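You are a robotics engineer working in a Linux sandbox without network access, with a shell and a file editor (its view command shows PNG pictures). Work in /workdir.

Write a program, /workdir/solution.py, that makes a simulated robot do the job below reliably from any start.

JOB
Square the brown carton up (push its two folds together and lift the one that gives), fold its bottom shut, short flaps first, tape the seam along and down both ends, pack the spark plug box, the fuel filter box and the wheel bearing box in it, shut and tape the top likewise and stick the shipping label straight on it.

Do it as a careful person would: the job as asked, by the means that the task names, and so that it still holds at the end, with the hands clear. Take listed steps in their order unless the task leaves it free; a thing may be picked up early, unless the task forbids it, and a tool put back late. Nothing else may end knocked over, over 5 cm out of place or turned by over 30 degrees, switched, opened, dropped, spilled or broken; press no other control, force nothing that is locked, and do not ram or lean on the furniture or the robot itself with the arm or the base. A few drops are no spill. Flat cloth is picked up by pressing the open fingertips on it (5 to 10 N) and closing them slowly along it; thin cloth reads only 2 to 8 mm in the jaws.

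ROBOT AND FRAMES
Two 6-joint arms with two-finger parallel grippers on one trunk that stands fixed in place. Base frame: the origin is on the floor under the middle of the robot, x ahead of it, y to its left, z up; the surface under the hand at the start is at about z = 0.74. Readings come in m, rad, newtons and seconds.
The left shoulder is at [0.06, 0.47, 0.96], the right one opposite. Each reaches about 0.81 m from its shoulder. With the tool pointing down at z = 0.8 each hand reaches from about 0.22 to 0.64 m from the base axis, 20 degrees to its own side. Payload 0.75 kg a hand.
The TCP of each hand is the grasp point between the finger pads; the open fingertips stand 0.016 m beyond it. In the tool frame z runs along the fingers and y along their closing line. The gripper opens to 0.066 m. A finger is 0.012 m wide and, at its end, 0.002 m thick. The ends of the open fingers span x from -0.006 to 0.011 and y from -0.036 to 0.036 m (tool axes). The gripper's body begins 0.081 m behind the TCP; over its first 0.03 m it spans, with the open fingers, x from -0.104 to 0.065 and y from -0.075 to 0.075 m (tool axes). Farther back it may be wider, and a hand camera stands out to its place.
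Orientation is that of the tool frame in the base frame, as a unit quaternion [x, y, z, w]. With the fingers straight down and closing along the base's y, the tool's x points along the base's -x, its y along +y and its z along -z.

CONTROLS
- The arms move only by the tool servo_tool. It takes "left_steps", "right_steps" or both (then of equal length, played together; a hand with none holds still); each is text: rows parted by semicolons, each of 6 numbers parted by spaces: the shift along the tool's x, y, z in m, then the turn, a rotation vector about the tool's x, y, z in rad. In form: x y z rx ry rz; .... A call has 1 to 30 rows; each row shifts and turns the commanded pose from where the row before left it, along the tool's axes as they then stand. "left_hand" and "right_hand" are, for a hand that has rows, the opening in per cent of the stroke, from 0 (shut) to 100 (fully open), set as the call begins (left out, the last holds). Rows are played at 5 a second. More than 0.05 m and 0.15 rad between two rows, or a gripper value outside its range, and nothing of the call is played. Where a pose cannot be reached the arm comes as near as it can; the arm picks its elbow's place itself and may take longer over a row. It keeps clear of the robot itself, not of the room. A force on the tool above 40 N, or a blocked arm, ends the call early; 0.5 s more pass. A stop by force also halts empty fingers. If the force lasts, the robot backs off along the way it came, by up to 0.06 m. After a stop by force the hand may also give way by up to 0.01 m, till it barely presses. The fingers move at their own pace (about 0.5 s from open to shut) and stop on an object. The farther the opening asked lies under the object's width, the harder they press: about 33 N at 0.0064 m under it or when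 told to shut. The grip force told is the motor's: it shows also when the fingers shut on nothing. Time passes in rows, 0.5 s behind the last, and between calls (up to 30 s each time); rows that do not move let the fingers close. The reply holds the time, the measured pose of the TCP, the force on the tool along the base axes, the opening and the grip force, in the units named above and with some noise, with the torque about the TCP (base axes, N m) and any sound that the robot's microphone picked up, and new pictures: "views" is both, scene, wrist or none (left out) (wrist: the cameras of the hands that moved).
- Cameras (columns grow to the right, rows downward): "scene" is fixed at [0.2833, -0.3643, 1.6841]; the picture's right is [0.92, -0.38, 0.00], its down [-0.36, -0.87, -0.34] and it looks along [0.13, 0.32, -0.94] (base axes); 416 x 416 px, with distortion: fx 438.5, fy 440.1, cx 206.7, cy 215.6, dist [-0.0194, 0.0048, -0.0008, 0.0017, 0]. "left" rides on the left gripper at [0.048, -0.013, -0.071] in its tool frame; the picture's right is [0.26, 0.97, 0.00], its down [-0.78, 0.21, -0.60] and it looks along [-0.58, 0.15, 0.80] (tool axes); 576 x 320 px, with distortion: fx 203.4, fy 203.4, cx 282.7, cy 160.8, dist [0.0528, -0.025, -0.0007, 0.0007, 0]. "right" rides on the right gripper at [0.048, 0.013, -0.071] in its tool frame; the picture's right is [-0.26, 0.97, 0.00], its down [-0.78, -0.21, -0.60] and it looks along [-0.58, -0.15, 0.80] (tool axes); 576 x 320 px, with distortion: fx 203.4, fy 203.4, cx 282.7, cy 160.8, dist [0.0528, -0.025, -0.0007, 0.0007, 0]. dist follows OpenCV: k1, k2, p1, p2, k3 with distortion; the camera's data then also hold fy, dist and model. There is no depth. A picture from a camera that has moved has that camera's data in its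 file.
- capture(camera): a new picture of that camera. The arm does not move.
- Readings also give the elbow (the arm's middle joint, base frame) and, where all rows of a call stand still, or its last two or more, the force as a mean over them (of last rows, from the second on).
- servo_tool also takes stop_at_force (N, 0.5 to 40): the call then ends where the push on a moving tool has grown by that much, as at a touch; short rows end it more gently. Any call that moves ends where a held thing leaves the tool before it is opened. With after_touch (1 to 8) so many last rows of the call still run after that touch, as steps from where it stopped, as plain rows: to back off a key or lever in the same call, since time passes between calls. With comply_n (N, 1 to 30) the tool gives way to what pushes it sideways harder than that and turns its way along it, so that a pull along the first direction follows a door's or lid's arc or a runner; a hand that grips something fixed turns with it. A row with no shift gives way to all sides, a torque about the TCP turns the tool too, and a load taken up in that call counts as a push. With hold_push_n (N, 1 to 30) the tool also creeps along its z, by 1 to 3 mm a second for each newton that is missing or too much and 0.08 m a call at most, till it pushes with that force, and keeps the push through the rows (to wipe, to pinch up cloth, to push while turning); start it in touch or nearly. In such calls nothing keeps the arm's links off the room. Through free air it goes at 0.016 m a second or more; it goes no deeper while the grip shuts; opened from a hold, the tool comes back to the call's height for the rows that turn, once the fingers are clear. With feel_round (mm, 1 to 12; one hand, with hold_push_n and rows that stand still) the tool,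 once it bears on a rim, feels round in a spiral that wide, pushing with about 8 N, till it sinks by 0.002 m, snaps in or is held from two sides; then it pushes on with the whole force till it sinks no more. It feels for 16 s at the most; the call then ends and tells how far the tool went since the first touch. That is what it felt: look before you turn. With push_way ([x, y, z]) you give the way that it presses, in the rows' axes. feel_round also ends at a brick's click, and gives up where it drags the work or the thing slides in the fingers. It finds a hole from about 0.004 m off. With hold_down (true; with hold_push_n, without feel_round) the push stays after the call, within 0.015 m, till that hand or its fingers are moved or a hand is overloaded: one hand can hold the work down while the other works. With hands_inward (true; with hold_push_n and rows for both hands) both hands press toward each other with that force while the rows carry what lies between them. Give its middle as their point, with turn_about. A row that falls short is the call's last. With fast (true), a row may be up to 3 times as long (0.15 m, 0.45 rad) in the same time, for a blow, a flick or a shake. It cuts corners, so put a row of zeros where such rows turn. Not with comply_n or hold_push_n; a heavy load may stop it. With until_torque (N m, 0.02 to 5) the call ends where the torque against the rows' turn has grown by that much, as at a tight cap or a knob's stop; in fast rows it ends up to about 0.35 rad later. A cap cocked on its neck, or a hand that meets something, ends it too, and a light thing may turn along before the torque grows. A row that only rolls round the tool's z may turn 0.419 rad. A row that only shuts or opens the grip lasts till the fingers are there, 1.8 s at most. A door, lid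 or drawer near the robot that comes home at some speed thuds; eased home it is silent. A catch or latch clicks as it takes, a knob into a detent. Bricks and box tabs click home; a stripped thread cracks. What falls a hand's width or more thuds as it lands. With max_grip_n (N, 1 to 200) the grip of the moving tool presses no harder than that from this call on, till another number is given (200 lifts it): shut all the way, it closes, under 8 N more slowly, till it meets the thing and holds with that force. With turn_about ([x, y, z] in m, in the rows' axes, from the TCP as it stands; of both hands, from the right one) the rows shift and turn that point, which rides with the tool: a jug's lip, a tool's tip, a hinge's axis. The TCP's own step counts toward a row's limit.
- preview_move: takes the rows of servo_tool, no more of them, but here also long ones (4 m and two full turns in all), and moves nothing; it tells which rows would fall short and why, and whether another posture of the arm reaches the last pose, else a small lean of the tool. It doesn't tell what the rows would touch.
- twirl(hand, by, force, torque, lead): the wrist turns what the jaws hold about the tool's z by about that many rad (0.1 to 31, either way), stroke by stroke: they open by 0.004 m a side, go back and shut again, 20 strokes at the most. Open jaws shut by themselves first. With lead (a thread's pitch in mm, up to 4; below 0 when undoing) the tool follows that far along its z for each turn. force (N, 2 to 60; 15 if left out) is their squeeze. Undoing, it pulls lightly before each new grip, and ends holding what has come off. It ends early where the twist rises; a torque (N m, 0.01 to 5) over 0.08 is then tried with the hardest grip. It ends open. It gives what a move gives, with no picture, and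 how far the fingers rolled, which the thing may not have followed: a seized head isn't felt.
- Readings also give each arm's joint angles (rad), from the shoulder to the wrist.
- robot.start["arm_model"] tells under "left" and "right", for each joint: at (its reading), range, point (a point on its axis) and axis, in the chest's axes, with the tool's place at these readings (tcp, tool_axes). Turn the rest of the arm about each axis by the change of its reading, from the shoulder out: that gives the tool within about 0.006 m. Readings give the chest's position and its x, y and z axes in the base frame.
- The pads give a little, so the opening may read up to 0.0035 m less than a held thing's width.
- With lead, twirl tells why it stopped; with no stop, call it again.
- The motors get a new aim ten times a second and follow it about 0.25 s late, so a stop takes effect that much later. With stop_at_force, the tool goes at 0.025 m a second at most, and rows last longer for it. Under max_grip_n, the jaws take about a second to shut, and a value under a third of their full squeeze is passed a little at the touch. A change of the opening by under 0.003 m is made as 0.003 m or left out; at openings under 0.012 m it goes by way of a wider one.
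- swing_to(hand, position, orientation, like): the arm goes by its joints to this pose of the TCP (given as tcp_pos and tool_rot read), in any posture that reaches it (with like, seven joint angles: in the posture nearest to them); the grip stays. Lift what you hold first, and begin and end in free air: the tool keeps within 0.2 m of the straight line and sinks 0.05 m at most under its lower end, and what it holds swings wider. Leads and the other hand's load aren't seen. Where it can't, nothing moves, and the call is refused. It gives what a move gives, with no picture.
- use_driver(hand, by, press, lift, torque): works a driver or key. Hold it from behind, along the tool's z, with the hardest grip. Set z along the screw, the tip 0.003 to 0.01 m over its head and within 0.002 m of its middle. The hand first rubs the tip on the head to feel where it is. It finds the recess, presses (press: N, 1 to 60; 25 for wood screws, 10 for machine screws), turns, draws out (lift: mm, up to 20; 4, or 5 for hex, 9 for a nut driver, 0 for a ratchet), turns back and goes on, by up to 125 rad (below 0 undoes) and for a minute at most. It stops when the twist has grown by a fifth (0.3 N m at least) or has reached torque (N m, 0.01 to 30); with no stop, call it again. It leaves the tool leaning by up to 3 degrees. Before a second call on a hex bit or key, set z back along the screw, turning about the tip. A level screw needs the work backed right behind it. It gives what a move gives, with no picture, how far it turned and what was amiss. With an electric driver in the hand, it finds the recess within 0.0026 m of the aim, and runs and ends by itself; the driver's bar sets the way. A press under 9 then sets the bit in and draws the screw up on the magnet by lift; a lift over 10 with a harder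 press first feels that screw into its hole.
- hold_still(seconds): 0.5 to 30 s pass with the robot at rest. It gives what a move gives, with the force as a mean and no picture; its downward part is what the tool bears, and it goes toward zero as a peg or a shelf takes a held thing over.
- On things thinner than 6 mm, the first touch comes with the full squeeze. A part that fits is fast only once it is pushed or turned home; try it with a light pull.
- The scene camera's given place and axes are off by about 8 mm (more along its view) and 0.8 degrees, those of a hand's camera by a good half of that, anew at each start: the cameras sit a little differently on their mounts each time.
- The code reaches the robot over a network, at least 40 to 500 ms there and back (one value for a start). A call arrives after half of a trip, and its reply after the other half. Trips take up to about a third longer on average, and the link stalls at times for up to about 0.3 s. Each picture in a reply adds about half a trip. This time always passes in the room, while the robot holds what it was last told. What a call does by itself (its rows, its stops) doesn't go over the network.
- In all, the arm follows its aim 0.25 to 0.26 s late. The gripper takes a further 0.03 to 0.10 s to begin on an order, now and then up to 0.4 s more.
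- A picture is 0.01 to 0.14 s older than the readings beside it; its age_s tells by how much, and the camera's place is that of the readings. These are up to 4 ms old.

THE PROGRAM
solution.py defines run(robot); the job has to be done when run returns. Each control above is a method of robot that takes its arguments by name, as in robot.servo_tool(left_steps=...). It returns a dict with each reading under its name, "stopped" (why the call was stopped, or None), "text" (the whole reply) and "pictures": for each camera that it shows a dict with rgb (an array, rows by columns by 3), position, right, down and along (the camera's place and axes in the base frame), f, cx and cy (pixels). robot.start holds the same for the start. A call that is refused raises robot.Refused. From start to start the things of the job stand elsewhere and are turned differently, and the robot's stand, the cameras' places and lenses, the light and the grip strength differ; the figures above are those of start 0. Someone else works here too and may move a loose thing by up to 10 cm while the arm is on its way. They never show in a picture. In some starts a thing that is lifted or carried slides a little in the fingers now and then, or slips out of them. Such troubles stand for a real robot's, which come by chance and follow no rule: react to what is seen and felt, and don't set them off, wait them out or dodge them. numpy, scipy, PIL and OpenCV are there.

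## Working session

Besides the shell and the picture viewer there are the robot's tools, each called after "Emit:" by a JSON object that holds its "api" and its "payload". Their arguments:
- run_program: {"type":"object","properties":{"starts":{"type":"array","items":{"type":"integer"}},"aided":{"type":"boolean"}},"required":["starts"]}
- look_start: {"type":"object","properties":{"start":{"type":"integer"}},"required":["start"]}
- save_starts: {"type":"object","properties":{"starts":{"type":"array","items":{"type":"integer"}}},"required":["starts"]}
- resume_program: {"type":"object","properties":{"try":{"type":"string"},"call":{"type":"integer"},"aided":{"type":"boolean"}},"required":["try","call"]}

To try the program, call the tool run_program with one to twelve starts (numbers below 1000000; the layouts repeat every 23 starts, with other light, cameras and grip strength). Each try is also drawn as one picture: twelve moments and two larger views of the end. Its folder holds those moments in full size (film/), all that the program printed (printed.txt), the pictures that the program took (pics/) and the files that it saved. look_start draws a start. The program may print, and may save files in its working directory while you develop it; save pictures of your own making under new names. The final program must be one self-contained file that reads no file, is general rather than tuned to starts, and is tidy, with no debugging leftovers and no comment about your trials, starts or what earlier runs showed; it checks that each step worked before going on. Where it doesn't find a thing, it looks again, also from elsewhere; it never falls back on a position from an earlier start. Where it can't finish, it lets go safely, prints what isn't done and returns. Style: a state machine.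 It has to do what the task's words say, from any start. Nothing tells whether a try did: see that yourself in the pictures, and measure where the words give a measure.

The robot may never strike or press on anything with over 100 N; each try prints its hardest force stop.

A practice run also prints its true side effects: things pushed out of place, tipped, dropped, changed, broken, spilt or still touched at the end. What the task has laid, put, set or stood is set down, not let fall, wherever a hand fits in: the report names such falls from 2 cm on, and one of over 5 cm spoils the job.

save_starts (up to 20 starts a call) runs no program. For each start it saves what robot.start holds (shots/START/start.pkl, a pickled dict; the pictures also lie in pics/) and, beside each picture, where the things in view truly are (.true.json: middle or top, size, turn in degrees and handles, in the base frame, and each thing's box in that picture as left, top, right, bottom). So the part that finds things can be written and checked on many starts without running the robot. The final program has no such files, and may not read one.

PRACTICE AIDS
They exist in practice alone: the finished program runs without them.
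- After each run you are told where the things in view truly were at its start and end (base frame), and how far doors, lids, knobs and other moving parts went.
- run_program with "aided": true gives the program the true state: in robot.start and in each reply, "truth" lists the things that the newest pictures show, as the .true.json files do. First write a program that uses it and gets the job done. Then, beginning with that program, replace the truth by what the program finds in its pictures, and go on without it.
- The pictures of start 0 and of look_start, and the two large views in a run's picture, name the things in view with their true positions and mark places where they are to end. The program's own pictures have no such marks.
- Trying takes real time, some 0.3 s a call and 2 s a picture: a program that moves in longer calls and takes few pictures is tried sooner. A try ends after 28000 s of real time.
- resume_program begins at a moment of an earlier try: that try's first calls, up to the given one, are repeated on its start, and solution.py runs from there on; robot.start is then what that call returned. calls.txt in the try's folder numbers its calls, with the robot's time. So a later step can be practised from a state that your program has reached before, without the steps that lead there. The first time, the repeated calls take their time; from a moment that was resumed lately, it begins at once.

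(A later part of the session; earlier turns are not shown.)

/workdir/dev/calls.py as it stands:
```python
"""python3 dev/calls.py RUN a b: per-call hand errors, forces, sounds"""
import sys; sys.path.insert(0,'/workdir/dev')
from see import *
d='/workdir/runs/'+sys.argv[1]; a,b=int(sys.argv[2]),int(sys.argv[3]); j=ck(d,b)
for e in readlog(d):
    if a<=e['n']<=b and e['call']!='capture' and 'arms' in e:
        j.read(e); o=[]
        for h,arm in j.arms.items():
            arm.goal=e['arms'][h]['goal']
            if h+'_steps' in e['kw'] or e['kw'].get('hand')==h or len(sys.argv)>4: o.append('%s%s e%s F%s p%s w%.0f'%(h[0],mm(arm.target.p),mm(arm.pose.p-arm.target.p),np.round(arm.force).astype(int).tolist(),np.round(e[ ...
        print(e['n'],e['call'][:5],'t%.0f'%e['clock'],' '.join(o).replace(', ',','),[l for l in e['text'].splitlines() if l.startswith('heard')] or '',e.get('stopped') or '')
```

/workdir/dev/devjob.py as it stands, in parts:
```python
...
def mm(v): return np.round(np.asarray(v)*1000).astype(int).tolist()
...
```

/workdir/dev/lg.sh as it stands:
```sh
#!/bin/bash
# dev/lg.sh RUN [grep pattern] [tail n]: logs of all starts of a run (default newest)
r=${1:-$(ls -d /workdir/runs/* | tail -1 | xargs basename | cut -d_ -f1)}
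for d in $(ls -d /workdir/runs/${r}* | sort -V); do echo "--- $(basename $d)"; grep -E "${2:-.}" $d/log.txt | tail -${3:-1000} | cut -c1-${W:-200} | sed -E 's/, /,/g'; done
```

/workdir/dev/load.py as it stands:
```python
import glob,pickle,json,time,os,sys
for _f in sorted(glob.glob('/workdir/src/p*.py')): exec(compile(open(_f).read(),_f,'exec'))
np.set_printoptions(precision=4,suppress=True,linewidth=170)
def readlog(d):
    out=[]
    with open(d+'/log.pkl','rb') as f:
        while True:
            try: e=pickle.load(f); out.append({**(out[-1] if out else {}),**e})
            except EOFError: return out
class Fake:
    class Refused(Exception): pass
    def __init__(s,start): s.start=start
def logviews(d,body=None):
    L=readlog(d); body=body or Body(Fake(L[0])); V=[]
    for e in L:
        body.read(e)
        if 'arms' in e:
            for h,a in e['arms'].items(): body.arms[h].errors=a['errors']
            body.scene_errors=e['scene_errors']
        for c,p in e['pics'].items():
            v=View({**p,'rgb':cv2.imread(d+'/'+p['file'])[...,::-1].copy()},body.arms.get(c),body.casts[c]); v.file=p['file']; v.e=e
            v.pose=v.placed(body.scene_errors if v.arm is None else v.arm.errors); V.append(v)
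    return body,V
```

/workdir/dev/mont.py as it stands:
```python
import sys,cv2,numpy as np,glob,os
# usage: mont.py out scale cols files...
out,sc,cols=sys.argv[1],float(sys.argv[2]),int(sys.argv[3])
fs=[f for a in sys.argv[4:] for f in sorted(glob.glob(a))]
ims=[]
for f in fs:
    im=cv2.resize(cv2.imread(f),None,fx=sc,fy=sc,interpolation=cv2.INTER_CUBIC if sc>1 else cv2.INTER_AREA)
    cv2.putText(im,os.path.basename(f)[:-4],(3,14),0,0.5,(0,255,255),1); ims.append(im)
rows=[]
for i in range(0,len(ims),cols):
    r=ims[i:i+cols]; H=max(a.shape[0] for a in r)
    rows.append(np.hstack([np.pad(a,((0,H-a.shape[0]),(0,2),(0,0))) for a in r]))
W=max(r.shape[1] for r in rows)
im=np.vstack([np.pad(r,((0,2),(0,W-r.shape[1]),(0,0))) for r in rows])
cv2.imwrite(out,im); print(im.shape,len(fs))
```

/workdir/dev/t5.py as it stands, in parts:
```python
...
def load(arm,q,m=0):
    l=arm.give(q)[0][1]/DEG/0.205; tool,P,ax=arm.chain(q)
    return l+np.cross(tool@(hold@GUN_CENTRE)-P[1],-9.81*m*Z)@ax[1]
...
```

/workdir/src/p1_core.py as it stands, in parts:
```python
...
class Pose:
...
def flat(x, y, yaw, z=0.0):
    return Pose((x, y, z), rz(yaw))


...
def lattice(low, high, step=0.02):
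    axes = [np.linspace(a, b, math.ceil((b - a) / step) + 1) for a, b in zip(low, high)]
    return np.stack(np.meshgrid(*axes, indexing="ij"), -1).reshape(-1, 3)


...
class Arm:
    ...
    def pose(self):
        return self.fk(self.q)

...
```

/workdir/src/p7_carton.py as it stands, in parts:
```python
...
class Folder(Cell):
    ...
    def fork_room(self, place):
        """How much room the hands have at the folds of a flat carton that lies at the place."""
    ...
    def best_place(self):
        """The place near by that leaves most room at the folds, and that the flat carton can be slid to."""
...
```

```bash
cd /workdir; dev/lg.sh 099_start15 "fit|exp|TROU" 200 | sed -n '2,19p;28,42p'; python3 - <<'E'
import sys; sys.path.insert(0,'/workdir/dev')
from devjob import *
for n in (44,65,85,104,183,203):
    j,_=pickle.load(open(glob.glob('runs/099_start15/ck_%03d_make_room*'%n)[0],'rb')); g=j.best_place()
    print(n,mm(j.blank.pose.p[:2]),round(j.blank.pose.yaw/DEG,1),'room %.1f'%(1000*j.fork_room(j.blank.pose)),'goal',mm(g.p[:2]),round(g.yaw/DEG),'room %.1f'%(1000*j.fork_room(g)))
E
python3 dev/calls.py 099_start15 74 82 | cut -c1-150; python3 dev/mont.py v/a.png 1.2 3 runs/099_start15/p0051_scene.png runs/099_start15/p0083_scene.png runs/099_start15/p020[01]_scene.png
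```

```text
 53 fit flat c ok v3 0.62/152 d2,1.8 [487,0,740] h2.8 TRUE [482,77,742] y-89
 64 fit flat c ok v3 0.76/226 d10,9.6 [487,5,740] h-0.4 TRUE [486,80,742] y-90
 73 fit flat c ok v3 0.61/151 d3,1.5 [490,4,740] h1.0 
 84 fit flat c ok v3 0.77/230 d10,8.0 [488,10,740] h-2.0 TRUE [489,85,742] y-92
 92 fit flat c ok v3 0.66/149 d3,1.5 [490,8,740] h-0.5 TRUE [489,85,742] y-92
 103 fit flat c ok v3 0.75/231 d11,6.6 [491,11,740] h-3.4 TRUE [493,86,742] y-93
 113 fit flat c ok v3 0.70/149 d3,1.4 [493,10,740] h-2.0 
 124 fit flat c ok v3 0.74/234 d11,6.1 [490,12,740] h-3.9 TRUE [494,87,742] y-94
 134 fit flat c ok v3 0.68/154 d3,1.4 [493,10,740] h-2.5 TRUE [494,87,742] y-94
 145 fit flat c ok v3 0.75/231 d10,5.8 [490,12,740] h-4.2 TRUE [494,87,742] y-94
 152 fit flat c ok v3 0.64/152 d2,1.3 [492,10,740] h-2.9 TRUE [494,87,742] y-94
 163 fit flat c ok v3 0.78/233 d9,5.6 [489,12,740] h-4.4 TRUE [494,87,742] y-94
 171 fit flat c ok v3 0.67/154 d3,1.4 [492,10,740] h-3.0 TRUE [494,87,742] y-94
 182 fit flat c ok v3 0.77/224 d9,5.3 [489,12,740] h-4.7 TRUE [494,86,742] y-95
 191 fit flat c ok v3 0.69/151 d3,1.4 [491,10,740] h-3.3 TRUE [494,86,742] y-95
 202 fit flat c ok v3 0.77/222 d9,4.9 [489,13,740] h-5.1 TRUE [493,88,742] y-95
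 210 fit flat c ok v3 0.69/189 d2,0.2 [490,13,740] h-5.3 TRUE [493,88,742] y-95
 217 exp the fingers slid over : l[2,6,-2] F[-4,29,8] r[3,1,5] F[-3,-26,-5]
 262 fit carton ok v3 0.56/509 d1,0.0 [374,33,865] h35.2 [-1,1,1,4,1] TRUE [371,33,866] h35.0 s0.0 
 271 fit carton ok v3 0.68/637 d3,0.0 [374,31,865] h35.2 [-2,1,0,-19,-22] TRUE [373,31,866] h35.2 s1.6 Bb-21 Fb-22
 281 fit carton ok v3 0.73/537 d1,0.0 [375,30,865] h35.3 [-2,0,-1,-21,-21] TRUE [373,31,866] h35.2 s1.6 Bb-21 Fb-22
 286 exp a flap does not give: l[-6,-4,3] F[-7,6,4] r[5,1,6] F[-1,-4,6]
 295 fit carton ok v3 0.83/604 d3,1.7 [373,32,865] h36.9 [0,86,88,-20,-21] TRUE [371,32,866] h36.5 s-0.6 Bb-21 Fb-22 Lb89 Rb88
 305 fit carton ok v3 0.85/506 d1,0.4 [373,33,865] h36.6 [0,87,87,-19,-20] TRUE [371,32,866] h36.5 s-0.6 Bb-21 Fb-22 Lb89 Rb88
 317 fit carton ok v2 0.84/369 d2,1.4 [375,34,865] h37.9 [-2,89,89,90,90] TRUE [372,34,866] h38.1 s1.3 Bb90 Fb90 Lb90 Rb90
 323 fit carton ok v3 0.84/513 d5,2.2 [372,38,865] h40.2 [-2,89,90,50,51] TRUE [370,38,866] h40.1 s2.3 Bb52 Fb52 Lb89 Rb89
 333 fit carton ok v3 0.86/315 d1,0.3 [371,38,865] h39.9 [-2,90,89,52,51] TRUE [370,38,866] h40.1 s2.3 Bb52 Fb52 Lb89 Rb89
 344 fit carton ok v3 0.69/532 d2,0.1 [376,37,865] h33.9 [-1,90,90,52,51] TRUE [374,37,866] h33.9 s2.0 Bb52 Fb52 Lb89 Rb89
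 351 fit carton ok v3 0.71/285 d1,0.3 [376,38,865] h34.2 [-2,95,94,52,50] TRUE [374,37,866] h33.9 s2.0 Bb52 Fb52 Lb89 Rb89
 361 fit carton ok v2 0.82/378 d2,0.0 [376,36,865] h34.2 [-2,90,89,90,90] TRUE [374,36,866] h34.4 s2.2 Bb90 Fb90 Lb90 Rb90
 365 fit tape g ok v2 0.70/178 d2,0.1 [686,320,775] h12.6 TRUE [531,341,775] y13
 370 fit tape g ok v2 0.68/148 d4,0.6 [685,323,775] h13.1 TRUE [531,341,775] y13
 396 exp the roller has left it: l[-6,-7,-5] F[8,5,1]
44 [485, 1] 1.1 room -9.4 goal [480, 13] -10 room 11.4
65 [487, 5] -0.4 room -4.8 goal [480, 11] -10 room 9.3
85 [488, 10] -2.0 room 0.3 goal [480, 16] -10 room 14.0
104 [491, 11] -3.4 room 0.8 goal [480, 11] -10 room 9.4
183 [489, 12] -4.7 room 2.9 goal [480, 12] -10 room 10.1
203 [489, 13] -5.1 room 4.9 goal [480, 13] -10 room 11.7
74 servo t101 l[488,114,775] e[0,-1,1] F[2,-1,4] p[0,0,0] w66 r[492,-107,775] e[1,0,0] F[-12,-9,3] p[0,0,0] w66  
75 servo t102 l[488,114,765] e[0,-1,2] F[-2,2,4] p[0,0,0] w66 r[492,-107,765] e[2,2,5] F[-9,-8,8] p[0,0,0] w66  
76 servo t104 l[488,114,765] e[-1,-2,1] F[-6,3,11] p[0,0,-9] w66 r[492,-107,765] e[3,1,4] F[8,5,16] p[0,0,-9] w66  
77 servo t105 l[488,114,765] e[0,-1,1] F[-6,-3,9] p[3,2,-9] w66 r[492,-107,765] e[2,1,5] F[11,3,15] p[-3,2,-9] w65  
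78 servo t108 l[499,124,765] e[-1,-1,1] F[-15,5,8] p[3,2,-9] w66 r[461,-93,765] e[7,-4,5] F[16,4,7] p[-3,2,-9] w65  
79 servo t109 l[499,124,765] e[0,-1,2] F[4,-2,-5] p[0,0,0] w66 r[461,-93,765] e[5,0,7] F[-4,-3,-4] p[0,0,0] w66  
80 servo t110 l[499,124,815] e[0,-1,1] F[-1,1,-6] p[0,0,0] w66 r[461,-93,815] e[3,-2,-1] F[-2,-3,-6] p[0,0,0] w66  
81 servo t113 l[419,211,923] e[1,-1,0] F[11,-3,-1] p[0,0,0] w66 r[415,-176,927] e[1,0,0] F[10,7,-2] p[0,0,0] w66  
(501, 1002, 3) 2
```

View /workdir/v/a.png

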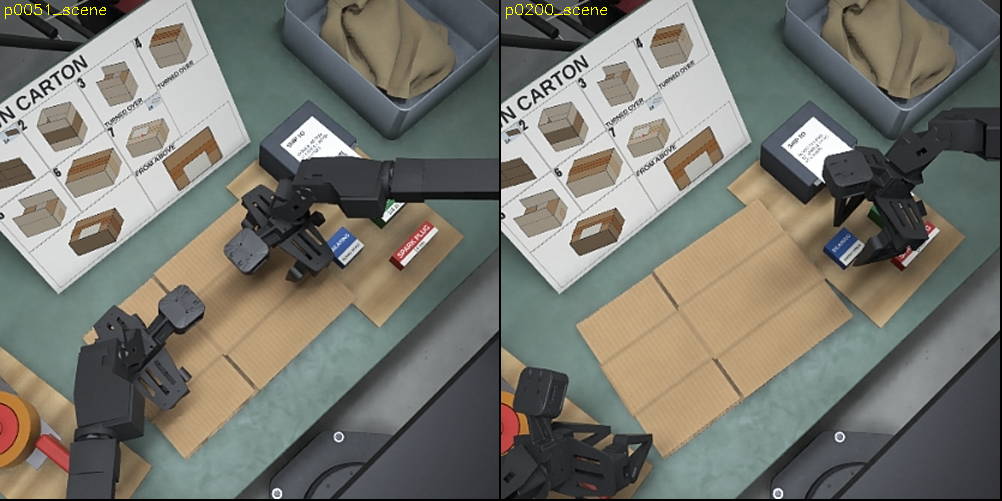

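```bash
cd /workdir; ls shots | tr '\n' ' '; python3 - <<'E'
import sys; sys.path.insert(0,'/workdir/dev')
from devjob import *
for s in range(23):
    T={}
    for f in glob.glob('shots/%d/pics/*.true.json'%s):
        d=json.load(open(f)); d=d if isinstance(d,list) else d.get('things',d)
        for t in d: T[t['name']]=t
    if not T: continue
    c=T['brown carton']; yaw=(c['yaw']+90)*DEG; C=flat(*c['centre'][:2],yaw)@Pose((0,-0.0745,0))
    o='%d C%s %3.0f'%(s,mm(C.p[:2]),yaw/DEG); I=C.inv()
    for n,hs in (('spares board',None),('label feeder',None),('wheel bearing box',None),('spark plug box',None),('tape gun board',None)):
        if n not in T: continue
        t=T[n]; P=flat(*t['centre'][:2],t['yaw']*DEG); sz=vec(*t['size'][:2])/2
        pts=I@(P@lattice((*-sz,0),(*sz,0),0.004)); m=abs(pts[:,0])<(0.05 if n!='label feeder' else 0.08)
        o+=' %s:%s'%(n.split()[0][:5], '%.0f'%(1000*(abs(pts[m,1]).min()-0.183)) if m.any() else '-')
        if n=='label feeder': o+='(x%.0f)'%(1000*pts[:,0].min())
    print(o)
E
```

```text
0 1 10 11 12 13 14 15 16 17 18 19 2 20 21 22 3 4 5 6 7 8 9 Traceback (most recent call last):
  File "<stdin>", line 9, in <module>
KeyError: 'brown carton'
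```

```bash
cd /workdir; ls; wc src/*.py; cat src/p1_core.py
```

```text
dev
kin0.py
pics
runs
shots
solution.py
src
start0
tab.py
v
  522  2809 22652 src/p1_core.py
  230  1457 10877 src/p2_survey.py
  193  1283 10066 src/p3_sight.py
   82   547  3936 src/p4_things.py
  184  1052  8759 src/p5_cell.py
  151  1184  7207 src/p6_grips.py
  276  1737 14988 src/p7_carton.py
  299  1863 16039 src/p8_job.py
   31    63   716 src/p9_machine.py
 1968 11995 95240 total
import itertools
import math
from collections import Counter
from functools import cached_property, lru_cache

import cv2
import numpy as np
from scipy.interpolate import make_interp_spline
from scipy.spatial.distance import cdist
from scipy.spatial.transform import Rotation

DEG = math.pi / 180
X, Y, Z = np.eye(3)
DOWN = np.diag([-1.0, 1.0, -1.0])
TABLE = 0.74
BOARD_TOP = TABLE + 0.006
TIP = 0.016                      # fingertips beyond the TCP
STROKE = 0.066
UNCLEAR, MAT, TAN, RED, GREEN, BLUE, ORANGE, WHITE = range(8)      # colours; MAT is that of the table


class Trouble(Exception):
    """A step did not work out."""


class Lost(Trouble):
    """What the fingers held has left them."""


# ---------------------------------------------------------------- geometry

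def vec(*a):
    return np.array(a, float)


def unit(v):
    v = np.asarray(v, float)
    return v / np.linalg.norm(v)


def wrap(a, period=2 * math.pi):
    return (a + period / 2) % period - period / 2


def turn(v):
    """Rotation matrix of a rotation vector."""
    return cv2.Rodrigues(np.asarray(v, float).copy())[0]


def rotvec(R):
    return Rotation.from_matrix(R).as_rotvec()


def rx(a):
    c, s = math.cos(a), math.sin(a)
    return np.array([[1, 0, 0], [0, c, -s], [0, s, c]])


def ry(a):
    c, s = math.cos(a), math.sin(a)
    return np.array([[c, 0, s], [0, 1, 0], [-s, 0, c]])


def rz(a):
    c, s = math.cos(a), math.sin(a)
    return np.array([[c, -s, 0], [s, c, 0], [0, 0, 1]])


def aim(z, x):
    """Rotation whose z is given and whose x lies as near to the given one as it can."""
    z = unit(z)
    x = unit(x - z * (z @ x))
    return np.column_stack([x, np.cross(z, x), z])


class Pose:
    def __init__(self, p=(0, 0, 0), R=None):
        self.p = np.array(p, float)
        self.R = np.eye(3) if R is None else np.array(R, float)

    def __matmul__(self, other):
        if isinstance(other, Pose):
            return Pose(self.p + self.R @ other.p, self.R @ other.R)
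        return np.asarray(other, float) @ self.R.T + self.p

    def inv(self):
        return Pose(-self.R.T @ self.p, self.R.T)

    def shifted(self, d):
        return Pose(self.p + d, self.R)

    def back(self, d):
        return self.shifted(-d * self.R[:, 2])

    def toward(self, other, t):
        return Pose(self.p + t * (other.p - self.p), self.R @ turn(t * rotvec(self.R.T @ other.R)))

    def gap(self, other):
        return np.linalg.norm(other.p - self.p), np.linalg.norm(rotvec(self.R.T @ other.R))

    @property
    def yaw(self):
        return math.atan2(self.R[1, 0], self.R[0, 0])


def nudge(v):
    return Pose(v[:3], turn(v[3:6]))


def flat(x, y, yaw, z=0.0):
    return Pose((x, y, z), rz(yaw))


def tip_at(p, R):
    """Pose of the TCP that puts the middle of the fingertips at p."""
    return Pose(p, R).back(TIP)


def lattice(low, high, step=0.02):
    axes = [np.linspace(a, b, math.ceil((b - a) / step) + 1) for a, b in zip(low, high)]
    return np.stack(np.meshgrid(*axes, indexing="ij"), -1).reshape(-1, 3)


def finger_points(width):
    """Points on the edges of both fingers, in the tool frame."""
    return np.array([(x, side * (width / 2 + y), TIP - 0.071 * t)
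                     for t in np.linspace(0, 1, 8) for side in (1, -1)
                     for x in (-0.002 - 0.022 * t, 0.010 + 0.02 * t) for y in (0, 0.002 + 0.025 * t)])


HAND_BODY = np.vstack([lattice((-0.03, -0.075, -0.105), (0.03, 0.075, -0.075)),
                       lattice((0.04, -0.027, -0.09), (0.064, 0.027, -0.066)),
                       lattice((-0.11, -0.022, -0.14), (-0.06, 0.022, -0.09)),
                       lattice((-0.033, -0.033, -0.23), (0.033, 0.033, -0.105), 0.033)])


# ---------------------------------------------------------------- arms

class Arm:
    """Kinematics of one arm, with the errors that the survey finds in its readings."""

    LIMITS = np.array([[-3.054, 3.054], [-1.815, 1.2217], [0.45, 3.106],
                       [-3.054, 3.054], [-1.83, 2.199], [-3.054, 3.054]])
    UPPER, FORE, HAND = vec(0.0596, 0, 0.3), 0.3, 0.1998
    SOFTNESS = vec(0.38, 0.205, 0.17, 0.68, 0.3, 3.5) * DEG        # per N m
    push = np.zeros(3)                                             # force that is to be exerted ...
    probe = TIP * Z                                                # ... by this point of the tool frame
    load = (0.0, np.zeros(3))                                      # mass and centre of what the hand carries

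    def __init__(self, name):
        self.name = name
        self.side = 1 if name == "left" else -1
        self.shoulder = vec(0.06, 0.47 * self.side, 0.96)
        self.errors = np.zeros(18)        # joint zeros, place of the base, seat of the camera
        self.q = self.goal = self.sent = None
        self.width = STROKE
        self.drift = np.zeros(6)          # what the model of sag and friction misses
        self.slack = np.zeros(6)          # side of its friction that each joint rests on
        self.seat = None                  # pose of the hand's camera in the tool frame
        self.held = None                  # the thing in the fingers

    def chain(self, q):
        """Nominal tool pose, and a point and the direction of each joint's axis."""
        s = -self.side
        R0 = rz(s * q[0])
        R1 = R0 @ ry(q[1])
        R2 = R1 @ ry(q[2])
        R3 = R2 @ rz(s * q[3])
        R4 = R3 @ ry(q[4])
        elbow = self.shoulder + R1 @ self.UPPER
        wrist = elbow + R2[:, 2] * self.FORE
        tool = Pose(wrist + R4[:, 2] * self.HAND, R4 @ rz(s * q[5]))
        points = np.array([self.shoulder, self.shoulder, elbow, wrist, wrist, wrist])
        axes = np.array([s * Z, R0[:, 1], R0[:, 1], s * R2[:, 2], R3[:, 1], s * R4[:, 2]])
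        return tool, points, axes

    def base(self, errors):
        R = turn(errors[9:12])
        return Pose(self.shoulder + errors[6:9] - R @ self.shoulder, R)

    def fk(self, q, errors=None):
        errors = self.errors if errors is None else errors
        return self.base(errors) @ self.chain(q + errors[:6])[0]

    @property
    def wrist(self):
        """The way that the wrist is bent: 1 or -1."""
        return 1 if self.goal is None or self.goal[4] > 0 else -1

    def ik(self, pose, wrist=None):
        """Joint readings that put the tool at the pose, or None."""
        q = self.solve(self.base(self.errors).inv() @ pose, wrist or self.wrist)
        return None if q is None else q - self.errors[:6]

    def solve(self, pose, wrist):
        s = -self.side
        w = pose.p - pose.R[:, 2] * self.HAND - self.shoulder
        upper, crook = np.linalg.norm(self.UPPER), math.atan2(self.UPPER[0], self.UPPER[2])
< truncated lines 270-289 >
... reach {pose.p.round(3)}")
        return self.ik(pose, wrist)

    def bulk(self, q, width=None):
        """Points on the hand and its load, then on the axis of the forearm, with the radius at each."""
        tool, joints, _ = self.chain(q + self.errors[:6])
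        hand = np.vstack([HAND_BODY, finger_points(self.width if width is None else width)]
                         + ([self.held.hold @ self.held.cloud] if self.held else []))
        points = self.base(self.errors) @ np.vstack([tool @ hand, np.linspace(joints[2], joints[3], 10)])
        return points, np.r_[np.zeros(len(hand)), 0.062, 0.058, 0.045, np.full(7, 0.035)]

    def give(self, q):
        """Sag and friction band of each joint, in rad."""
        tool, points, axes = self.chain(q)
        elbow, wrist = points[2], points[3]
        load = np.zeros(6)
        for mass, centre, borne in ((0.8, 0.3 * self.shoulder + 0.7 * elbow, 2),
                                    (0.73, 0.38 * elbow + 0.62 * wrist, 3),
                                    (0.72, wrist + tool.R @ vec(-0.01, 0, 0.069), 6)):
            moments = np.cross(centre - points[:borne], -9.81 * mass * Z)
            load[:borne] += (moments * axes[:borne]).sum(1)
        sag = vec(0, 0.205, 0.103, 0.8, 0.7, 0) * DEG * load
        for point, force in ((self.probe, self.push), (self.load[1], 9.81 * self.load[0] * Z)):
            moments = -(np.cross(tool @ point - points, force) * axes).sum(1)
            sag, load = sag + self.SOFTNESS * moments, load + moments
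        return sag, vec(0.18, 0.68 + 0.07 * abs(load[1]) + 0.05 * max(0, load[1] - 8), 0.5, 0.17, 0.3, 0.27) * DEG

    def command(self, q):
        """Nominal pose to ask for, so that the joints come to rest at q."""
        self.slack = np.clip(self.slack + (q - self.goal) / (0.25 * DEG), -1, 1)
        self.goal = q
        sag, band = self.give(q)
        return self.chain(q - sag + band * self.slack + self.drift)[0]

    @property
    def pose(self):
        return self.fk(self.q)

    @property
    def target(self):
        return self.fk(self.goal)

    @property
    def miss(self):
        return self.pose.gap(self.target)[0]


# ---------------------------------------------------------------- cameras

class View:
    """One picture with the pose of its camera."""

    def __init__(self, picture, arm=None, cast=(0, 0, 0)):
        self.rgb = np.asarray(picture["rgb"])
        self.cast = cast                  # of brightness, red against green and green against blue, as logarithms
        self.focal = vec(picture["f"], picture.get("fy", picture["f"]))
        self.centre = vec(picture["cx"], picture["cy"])
        self.dist = np.asarray(picture.get("dist", np.zeros(5)), float)
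        u, _, v = np.linalg.svd(np.column_stack([picture[k] for k in ("right", "down", "along")]))
        self.told = self.pose = Pose(picture["position"], u @ v)
        self.arm = arm
        if arm is not None:
            self.q, self.width = arm.q.copy(), arm.width
            self.seat = arm.seat = arm.chain(self.q)[0].inv() @ self.told

    def placed(self, errors):
        if self.arm is None:
            return self.told @ nudge(errors)
        return self.arm.fk(self.q, errors) @ self.seat @ nudge(errors[12:])

    def project(self, points):
        """Pixels of the points; those behind or far beside the camera land outside the picture."""
        local = (np.asarray(points, float).reshape(-1, 3) - self.pose.p) @ self.pose.R
        x, y = (local[:, :2] / np.maximum(local[:, 2:], 1e-4)).T
        r2 = np.minimum(x * x + y * y, 3.0)
        k1, k2, p1, p2, k3 = self.dist
        gain = 1 + r2 * (k1 + r2 * (k2 + r2 * k3))
        uv = np.column_stack([x * gain + 2 * p1 * x * y + p2 * (r2 + 2 * x * x),
                              y * gain + 2 * p2 * x * y + p1 * (r2 + 2 * y * y)])
        uv[local[:, 2] < 0.005] = -1e4
        return np.clip(uv * self.focal + self.centre, -1e4, 1e4)

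    def sights(self, uv):
        """Unit rays through the pixels, in the camera's frame."""
        K = np.array([[self.focal[0], 0, self.centre[0]], [0, self.focal[1], self.centre[1]], [0, 0, 1]])
        n = cv2.undistortPoints(np.asarray(uv, float).reshape(-1, 1, 2), K, self.dist).reshape(-1, 2)
        rays = np.column_stack([n, np.ones(len(n))])
        return rays / np.linalg.norm(rays, axis=1, keepdims=True)

    def on_level(self, uv, z):
        rays = self.sights(uv) @ self.pose.R.T
        return self.pose.p + rays * ((z - self.pose.p[2]) / rays[:, 2:])

    def shows(self, uv, margin=3):
        return ((uv > margin) & (uv < vec(*self.rgb.shape[1::-1]) - margin)).all(-1)

    @cached_property
    def smooth(self):
        return cv2.GaussianBlur(self.rgb.astype(np.float32), (0, 0), 1.0) + 4

    @property
    def tints(self):
        """Logarithms of the brightness and of the ratios of red to green and of green to blue."""
        r, g, b = np.moveaxis(np.log(self.smooth), 2, 0)
        return np.stack([g, r - g, g - b], -1) - np.float32(self.cast)

    @cached_property
    def colours(self):
        light, rg, gb = np.moveaxis(self.tints, 2, 0)
        tests = {RED: (rg > 0.45) & (rg > gb + 0.25), ORANGE: (rg > 0.15) & (gb > 0.75),
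                 GREEN: (rg < -0.33) & (gb > 0.15), BLUE: (rg < -0.15) & (gb < -0.25),
                 TAN: (rg > 0.03) & (gb > 0.15), MAT: (rg < -0.075) & (abs(gb - 0.09) < 0.17) & (light > 3.8),
                 WHITE: (abs(rg) < 0.09) & (abs(gb) < 0.14) & (light > 4.85)}
        return (np.select(list(tests.values()), list(tests)) * (light > 3.4)).astype(np.uint8)

    @cached_property
    def slopes(self):
        """Slopes of the three colour channels, along the rows and down the columns."""
        return [cv2.Sobel(np.log(self.smooth + 30), cv2.CV_32F, i, 1 - i) / 8 for i in (1, 0)]


def pick(image, uv, how=cv2.INTER_LINEAR):
    """What the image holds at the pixels, which come as rows of pixels."""
    uv = uv.astype(np.float32)
    return cv2.remap(image, uv[..., 0], uv[..., 1], how)


# ---------------------------------------------------------------- motion

class Body:
    """Moves the arms along paths of true tool poses and takes pictures."""

    ROW = 0.2

    def __init__(self, robot):
        self.robot = robot
        self.left, self.right = Arm("left"), Arm("right")
        self.arms = {"left": self.left, "right": self.right}
        self.scene_errors = np.zeros(6)
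        self.casts = {camera: np.zeros(3) for camera in ("scene", "left", "right")}
        self.heard = []
        self.read(robot.start)
        for arm in self.arms.values():
            self.reset(arm)

    def read(self, reply):
        for line in reply.get("text", "").splitlines():
            if line.startswith("heard:"):
                self.heard += [sound.strip() for sound in line[6:].split(",")]
        for name, arm in self.arms.items():
            if name + "_tcp_pos" not in reply:
                continue
            arm.width = float(reply[name + "_grip_width"])
            arm.force = np.array(reply[name + "_ft_force"], float)
            arm.q = np.delete(np.array(reply[name + "_joint angles"], float), 2)
        return reply

    def call(self, control, **arguments):
        try:
            return self.read(getattr(self.robot, control)(**arguments))
        except self.robot.Refused as refusal:
            raise Trouble(f"{control} was refused: {refusal}")

    @staticmethod
    def reset(arm):
        arm.drift, arm.slack, arm.push = np.zeros(6), np.zeros(6), np.zeros(3)
        arm.goal = arm.q.copy()
        arm.sent = arm.command(arm.goal)

    def look(self, camera):
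        picture = self.call("capture", camera=camera)
        picture = picture["pictures"][camera] if "pictures" in picture else picture
        view = View(picture, self.arms.get(camera), self.casts[camera])
        view.pose = view.placed(self.scene_errors if view.arm is None else view.arm.errors)
        return view

    def swing(self, arm, q):
        """Goes by the joints, in free air. This also fixes where the commanded pose is."""
        arm.goal = arm.q.copy()
        asked = arm.command(q)
        try:
            reply = self.call("swing_to", hand=arm.name, position=asked.p.tolist(),
                              orientation=Rotation.from_matrix(asked.R).as_quat().tolist(),
                              like=np.insert(q, 2, 0.0).tolist())
        except Trouble:
            self.reset(arm)
            raise
        arm.sent = asked
        self.check(reply, [arm])

    def check(self, reply, arms):
        if reply.get("stopped"):
            for arm in arms:
                self.reset(arm)
            raise (Lost if "left the tool" in reply["stopped"] else Trouble)(f"the move was stopped: {reply['stopped']}")

    def play(self, joints, push=None, **options):
        """Plays rows of joint readings; joints maps each moving arm to its rows, push to its force at their end or at each."""
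        count = len(next(iter(joints.values())))
        ramps = {arm: force if np.ndim(force) == 2 else np.linspace(arm.push, force, count + 1)[1:]
                 for arm, force in (push or {}).items()}
        joints = {**{arm: [arm.goal] * count for arm in ramps}, **joints}
        rows = {arm: [] for arm in joints}
        for n, stations in enumerate(zip(*joints.values())):
            steps = {}
            for arm, q in zip(joints, stations):
                if arm in ramps:
                    arm.push = ramps[arm][n]
                asked = arm.command(q)
                steps[arm], arm.sent = arm.sent.inv() @ asked, asked
            gaps = np.array([Pose().gap(step) for step in steps.values()])
            parts = max(1, math.ceil((gaps / (0.049, 0.148)).max()))
            for arm, step in steps.items():
                spin = rotvec(step.R) / parts
                rows[arm] += [np.r_[turn(-i * spin) @ step.p / parts, spin] for i in range(parts)]
        for first in range(0, len(next(iter(rows.values()))), 30):
            texts = {arm.name + "_steps": "; ".join(" ".join(f"{v:.6f}" for v in row) for row in part[first:first + 30])
                     for arm, part in rows.items()}
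            self.check(self.call("servo_tool", views="none", **texts, **options), joints)

    def move(self, paths, speed=0.12, spin=0.5, push=None, **options):
        """Follows straight lines through the poses; paths maps each moving arm to as many of them."""
        paths = {arm: [path] if isinstance(path, Pose) else list(path) for arm, path in paths.items()}
        joints = {arm: [] for arm in paths}
        last = {arm: arm.target for arm in paths}
        arrivals = [0]
        for goals in zip(*paths.values()):
            gaps = [last[arm].gap(goal) for arm, goal in zip(paths, goals)]
            count = max(1, *(math.ceil(max(d / speed, a / spin) / self.ROW - 1e-6) for d, a in gaps))
            for arm, goal in zip(paths, goals):
                for i in range(1, count + 1):
                    pose = last[arm].toward(goal, i / count)
                    q = arm.ik(pose)
                    if arm.room(pose) < 0 or abs(q - (joints[arm] or [arm.goal])[-1]).max() > 1.0:
                        raise Trouble(f"the {arm.name} arm cannot follow a path near {pose.p.round(3)}")
                    joints[arm].append(q)
                last[arm] = goal
            arrivals.append(arrivals[-1] + count)
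        push = {arm: force if np.ndim(force) == 1 else make_interp_spline(arrivals, [arm.push, *force], 1)(
            np.arange(arrivals[-1]) + 1) for arm, force in (push or {}).items()}
        self.play(joints, push, **options)

    def follow(self, arms, grip, stations, **options):
        """Moves through the poses, and exerts the forces, that grip gives for an arm's side and each station."""
        plans = {arm: [grip(arm.side, *station) for station in stations] for arm in arms}
        self.move({arm: [pose for pose, _ in plan] for arm, plan in plans.items()},
                  push={arm: [force for _, force in plan] for arm, plan in plans.items()}, **options)

    @staticmethod
    def expect(arms, within, trouble):
        """Checks that the hands have got to where they were sent."""
        if any(arm.miss > within for arm in arms):
            raise Trouble(trouble)

    def pause(self, seconds):
        self.call("hold_still", seconds=seconds)

    def sweep(self, routes, **options):
        """Goes straight through joint space; routes maps each moving arm to the postures it passes."""
        for arm in routes:
            arm.drift = np.zeros(6)
        self.play(self.paced(routes), **options)

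    def paced(self, routes):
        """As many rows of joint readings for each arm, from where it is through the postures of its route."""
        timed = {}
        for arm, route in routes.items():
            stops = [arm.goal, *np.reshape(route, (-1, 6))]
            fine = np.vstack([arm.goal] + [np.linspace(a, b, 13)[1:] for a, b in zip(stops, stops[1:])])
            poses = [arm.fk(q) for q in fine]
            gaps = np.column_stack([[a.gap(b) for a, b in zip(poses, poses[1:])], abs(np.diff(fine, axis=0)).max(1)])
            paces = (0.14, 0.5, 0.9) if arm.held else (0.22, 0.68, 1.2)
            timed[arm] = np.r_[0, np.cumsum((gaps / paces).max(1) + 1e-6)], fine
        count = math.ceil(max(times[-1] for times, _ in timed.values()) / self.ROW)
        return {arm: make_interp_spline(times, fine, 1)(np.linspace(0, times[-1], count + 1)[1:])
                for arm, (times, fine) in timed.items()}

    def settle(self, *arms, within=0.0015, tries=3):
        """Takes up what sag and friction have left, in free air."""
        self.expect(arms, 0.011, "a hand is held up by something")
        for _ in range(tries):
            off = [arm for arm in arms if arm.miss > within]
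            if not off:
                return
            for arm in off:
                miss = arm.goal - arm.q
                far = abs(miss) > 0.12 * DEG
                onward = far & (np.sign(miss) * arm.slack > 0.5)
                arm.drift += np.where(onward, 1.0, 0.6 * far) * miss
                arm.slack = np.where(far, np.sign(miss), arm.slack)
            self.play({arm: [arm.goal] for arm in off})

    def press(self, push, rows=4):
        """Changes the force that the fingertips exert where they are."""
        for arm, force in push.items():
            before, sag = arm.push, arm.give(arm.goal)[0]
            arm.push = force
            arm.slack = np.clip(arm.slack + (sag - arm.give(arm.goal)[0]) / (0.25 * DEG), -1, 1)
            arm.push = before
        self.play({arm: [arm.goal] * rows for arm in push}, push)

    def grip(self, arm, width, force=200):
        """Sets the opening and waits for the fingers."""
        self.play({arm: [arm.goal] * 3}, max_grip_n=force,
                  **{arm.name + "_hand": float(np.clip(100 * width / STROKE, 0, 100))})
```

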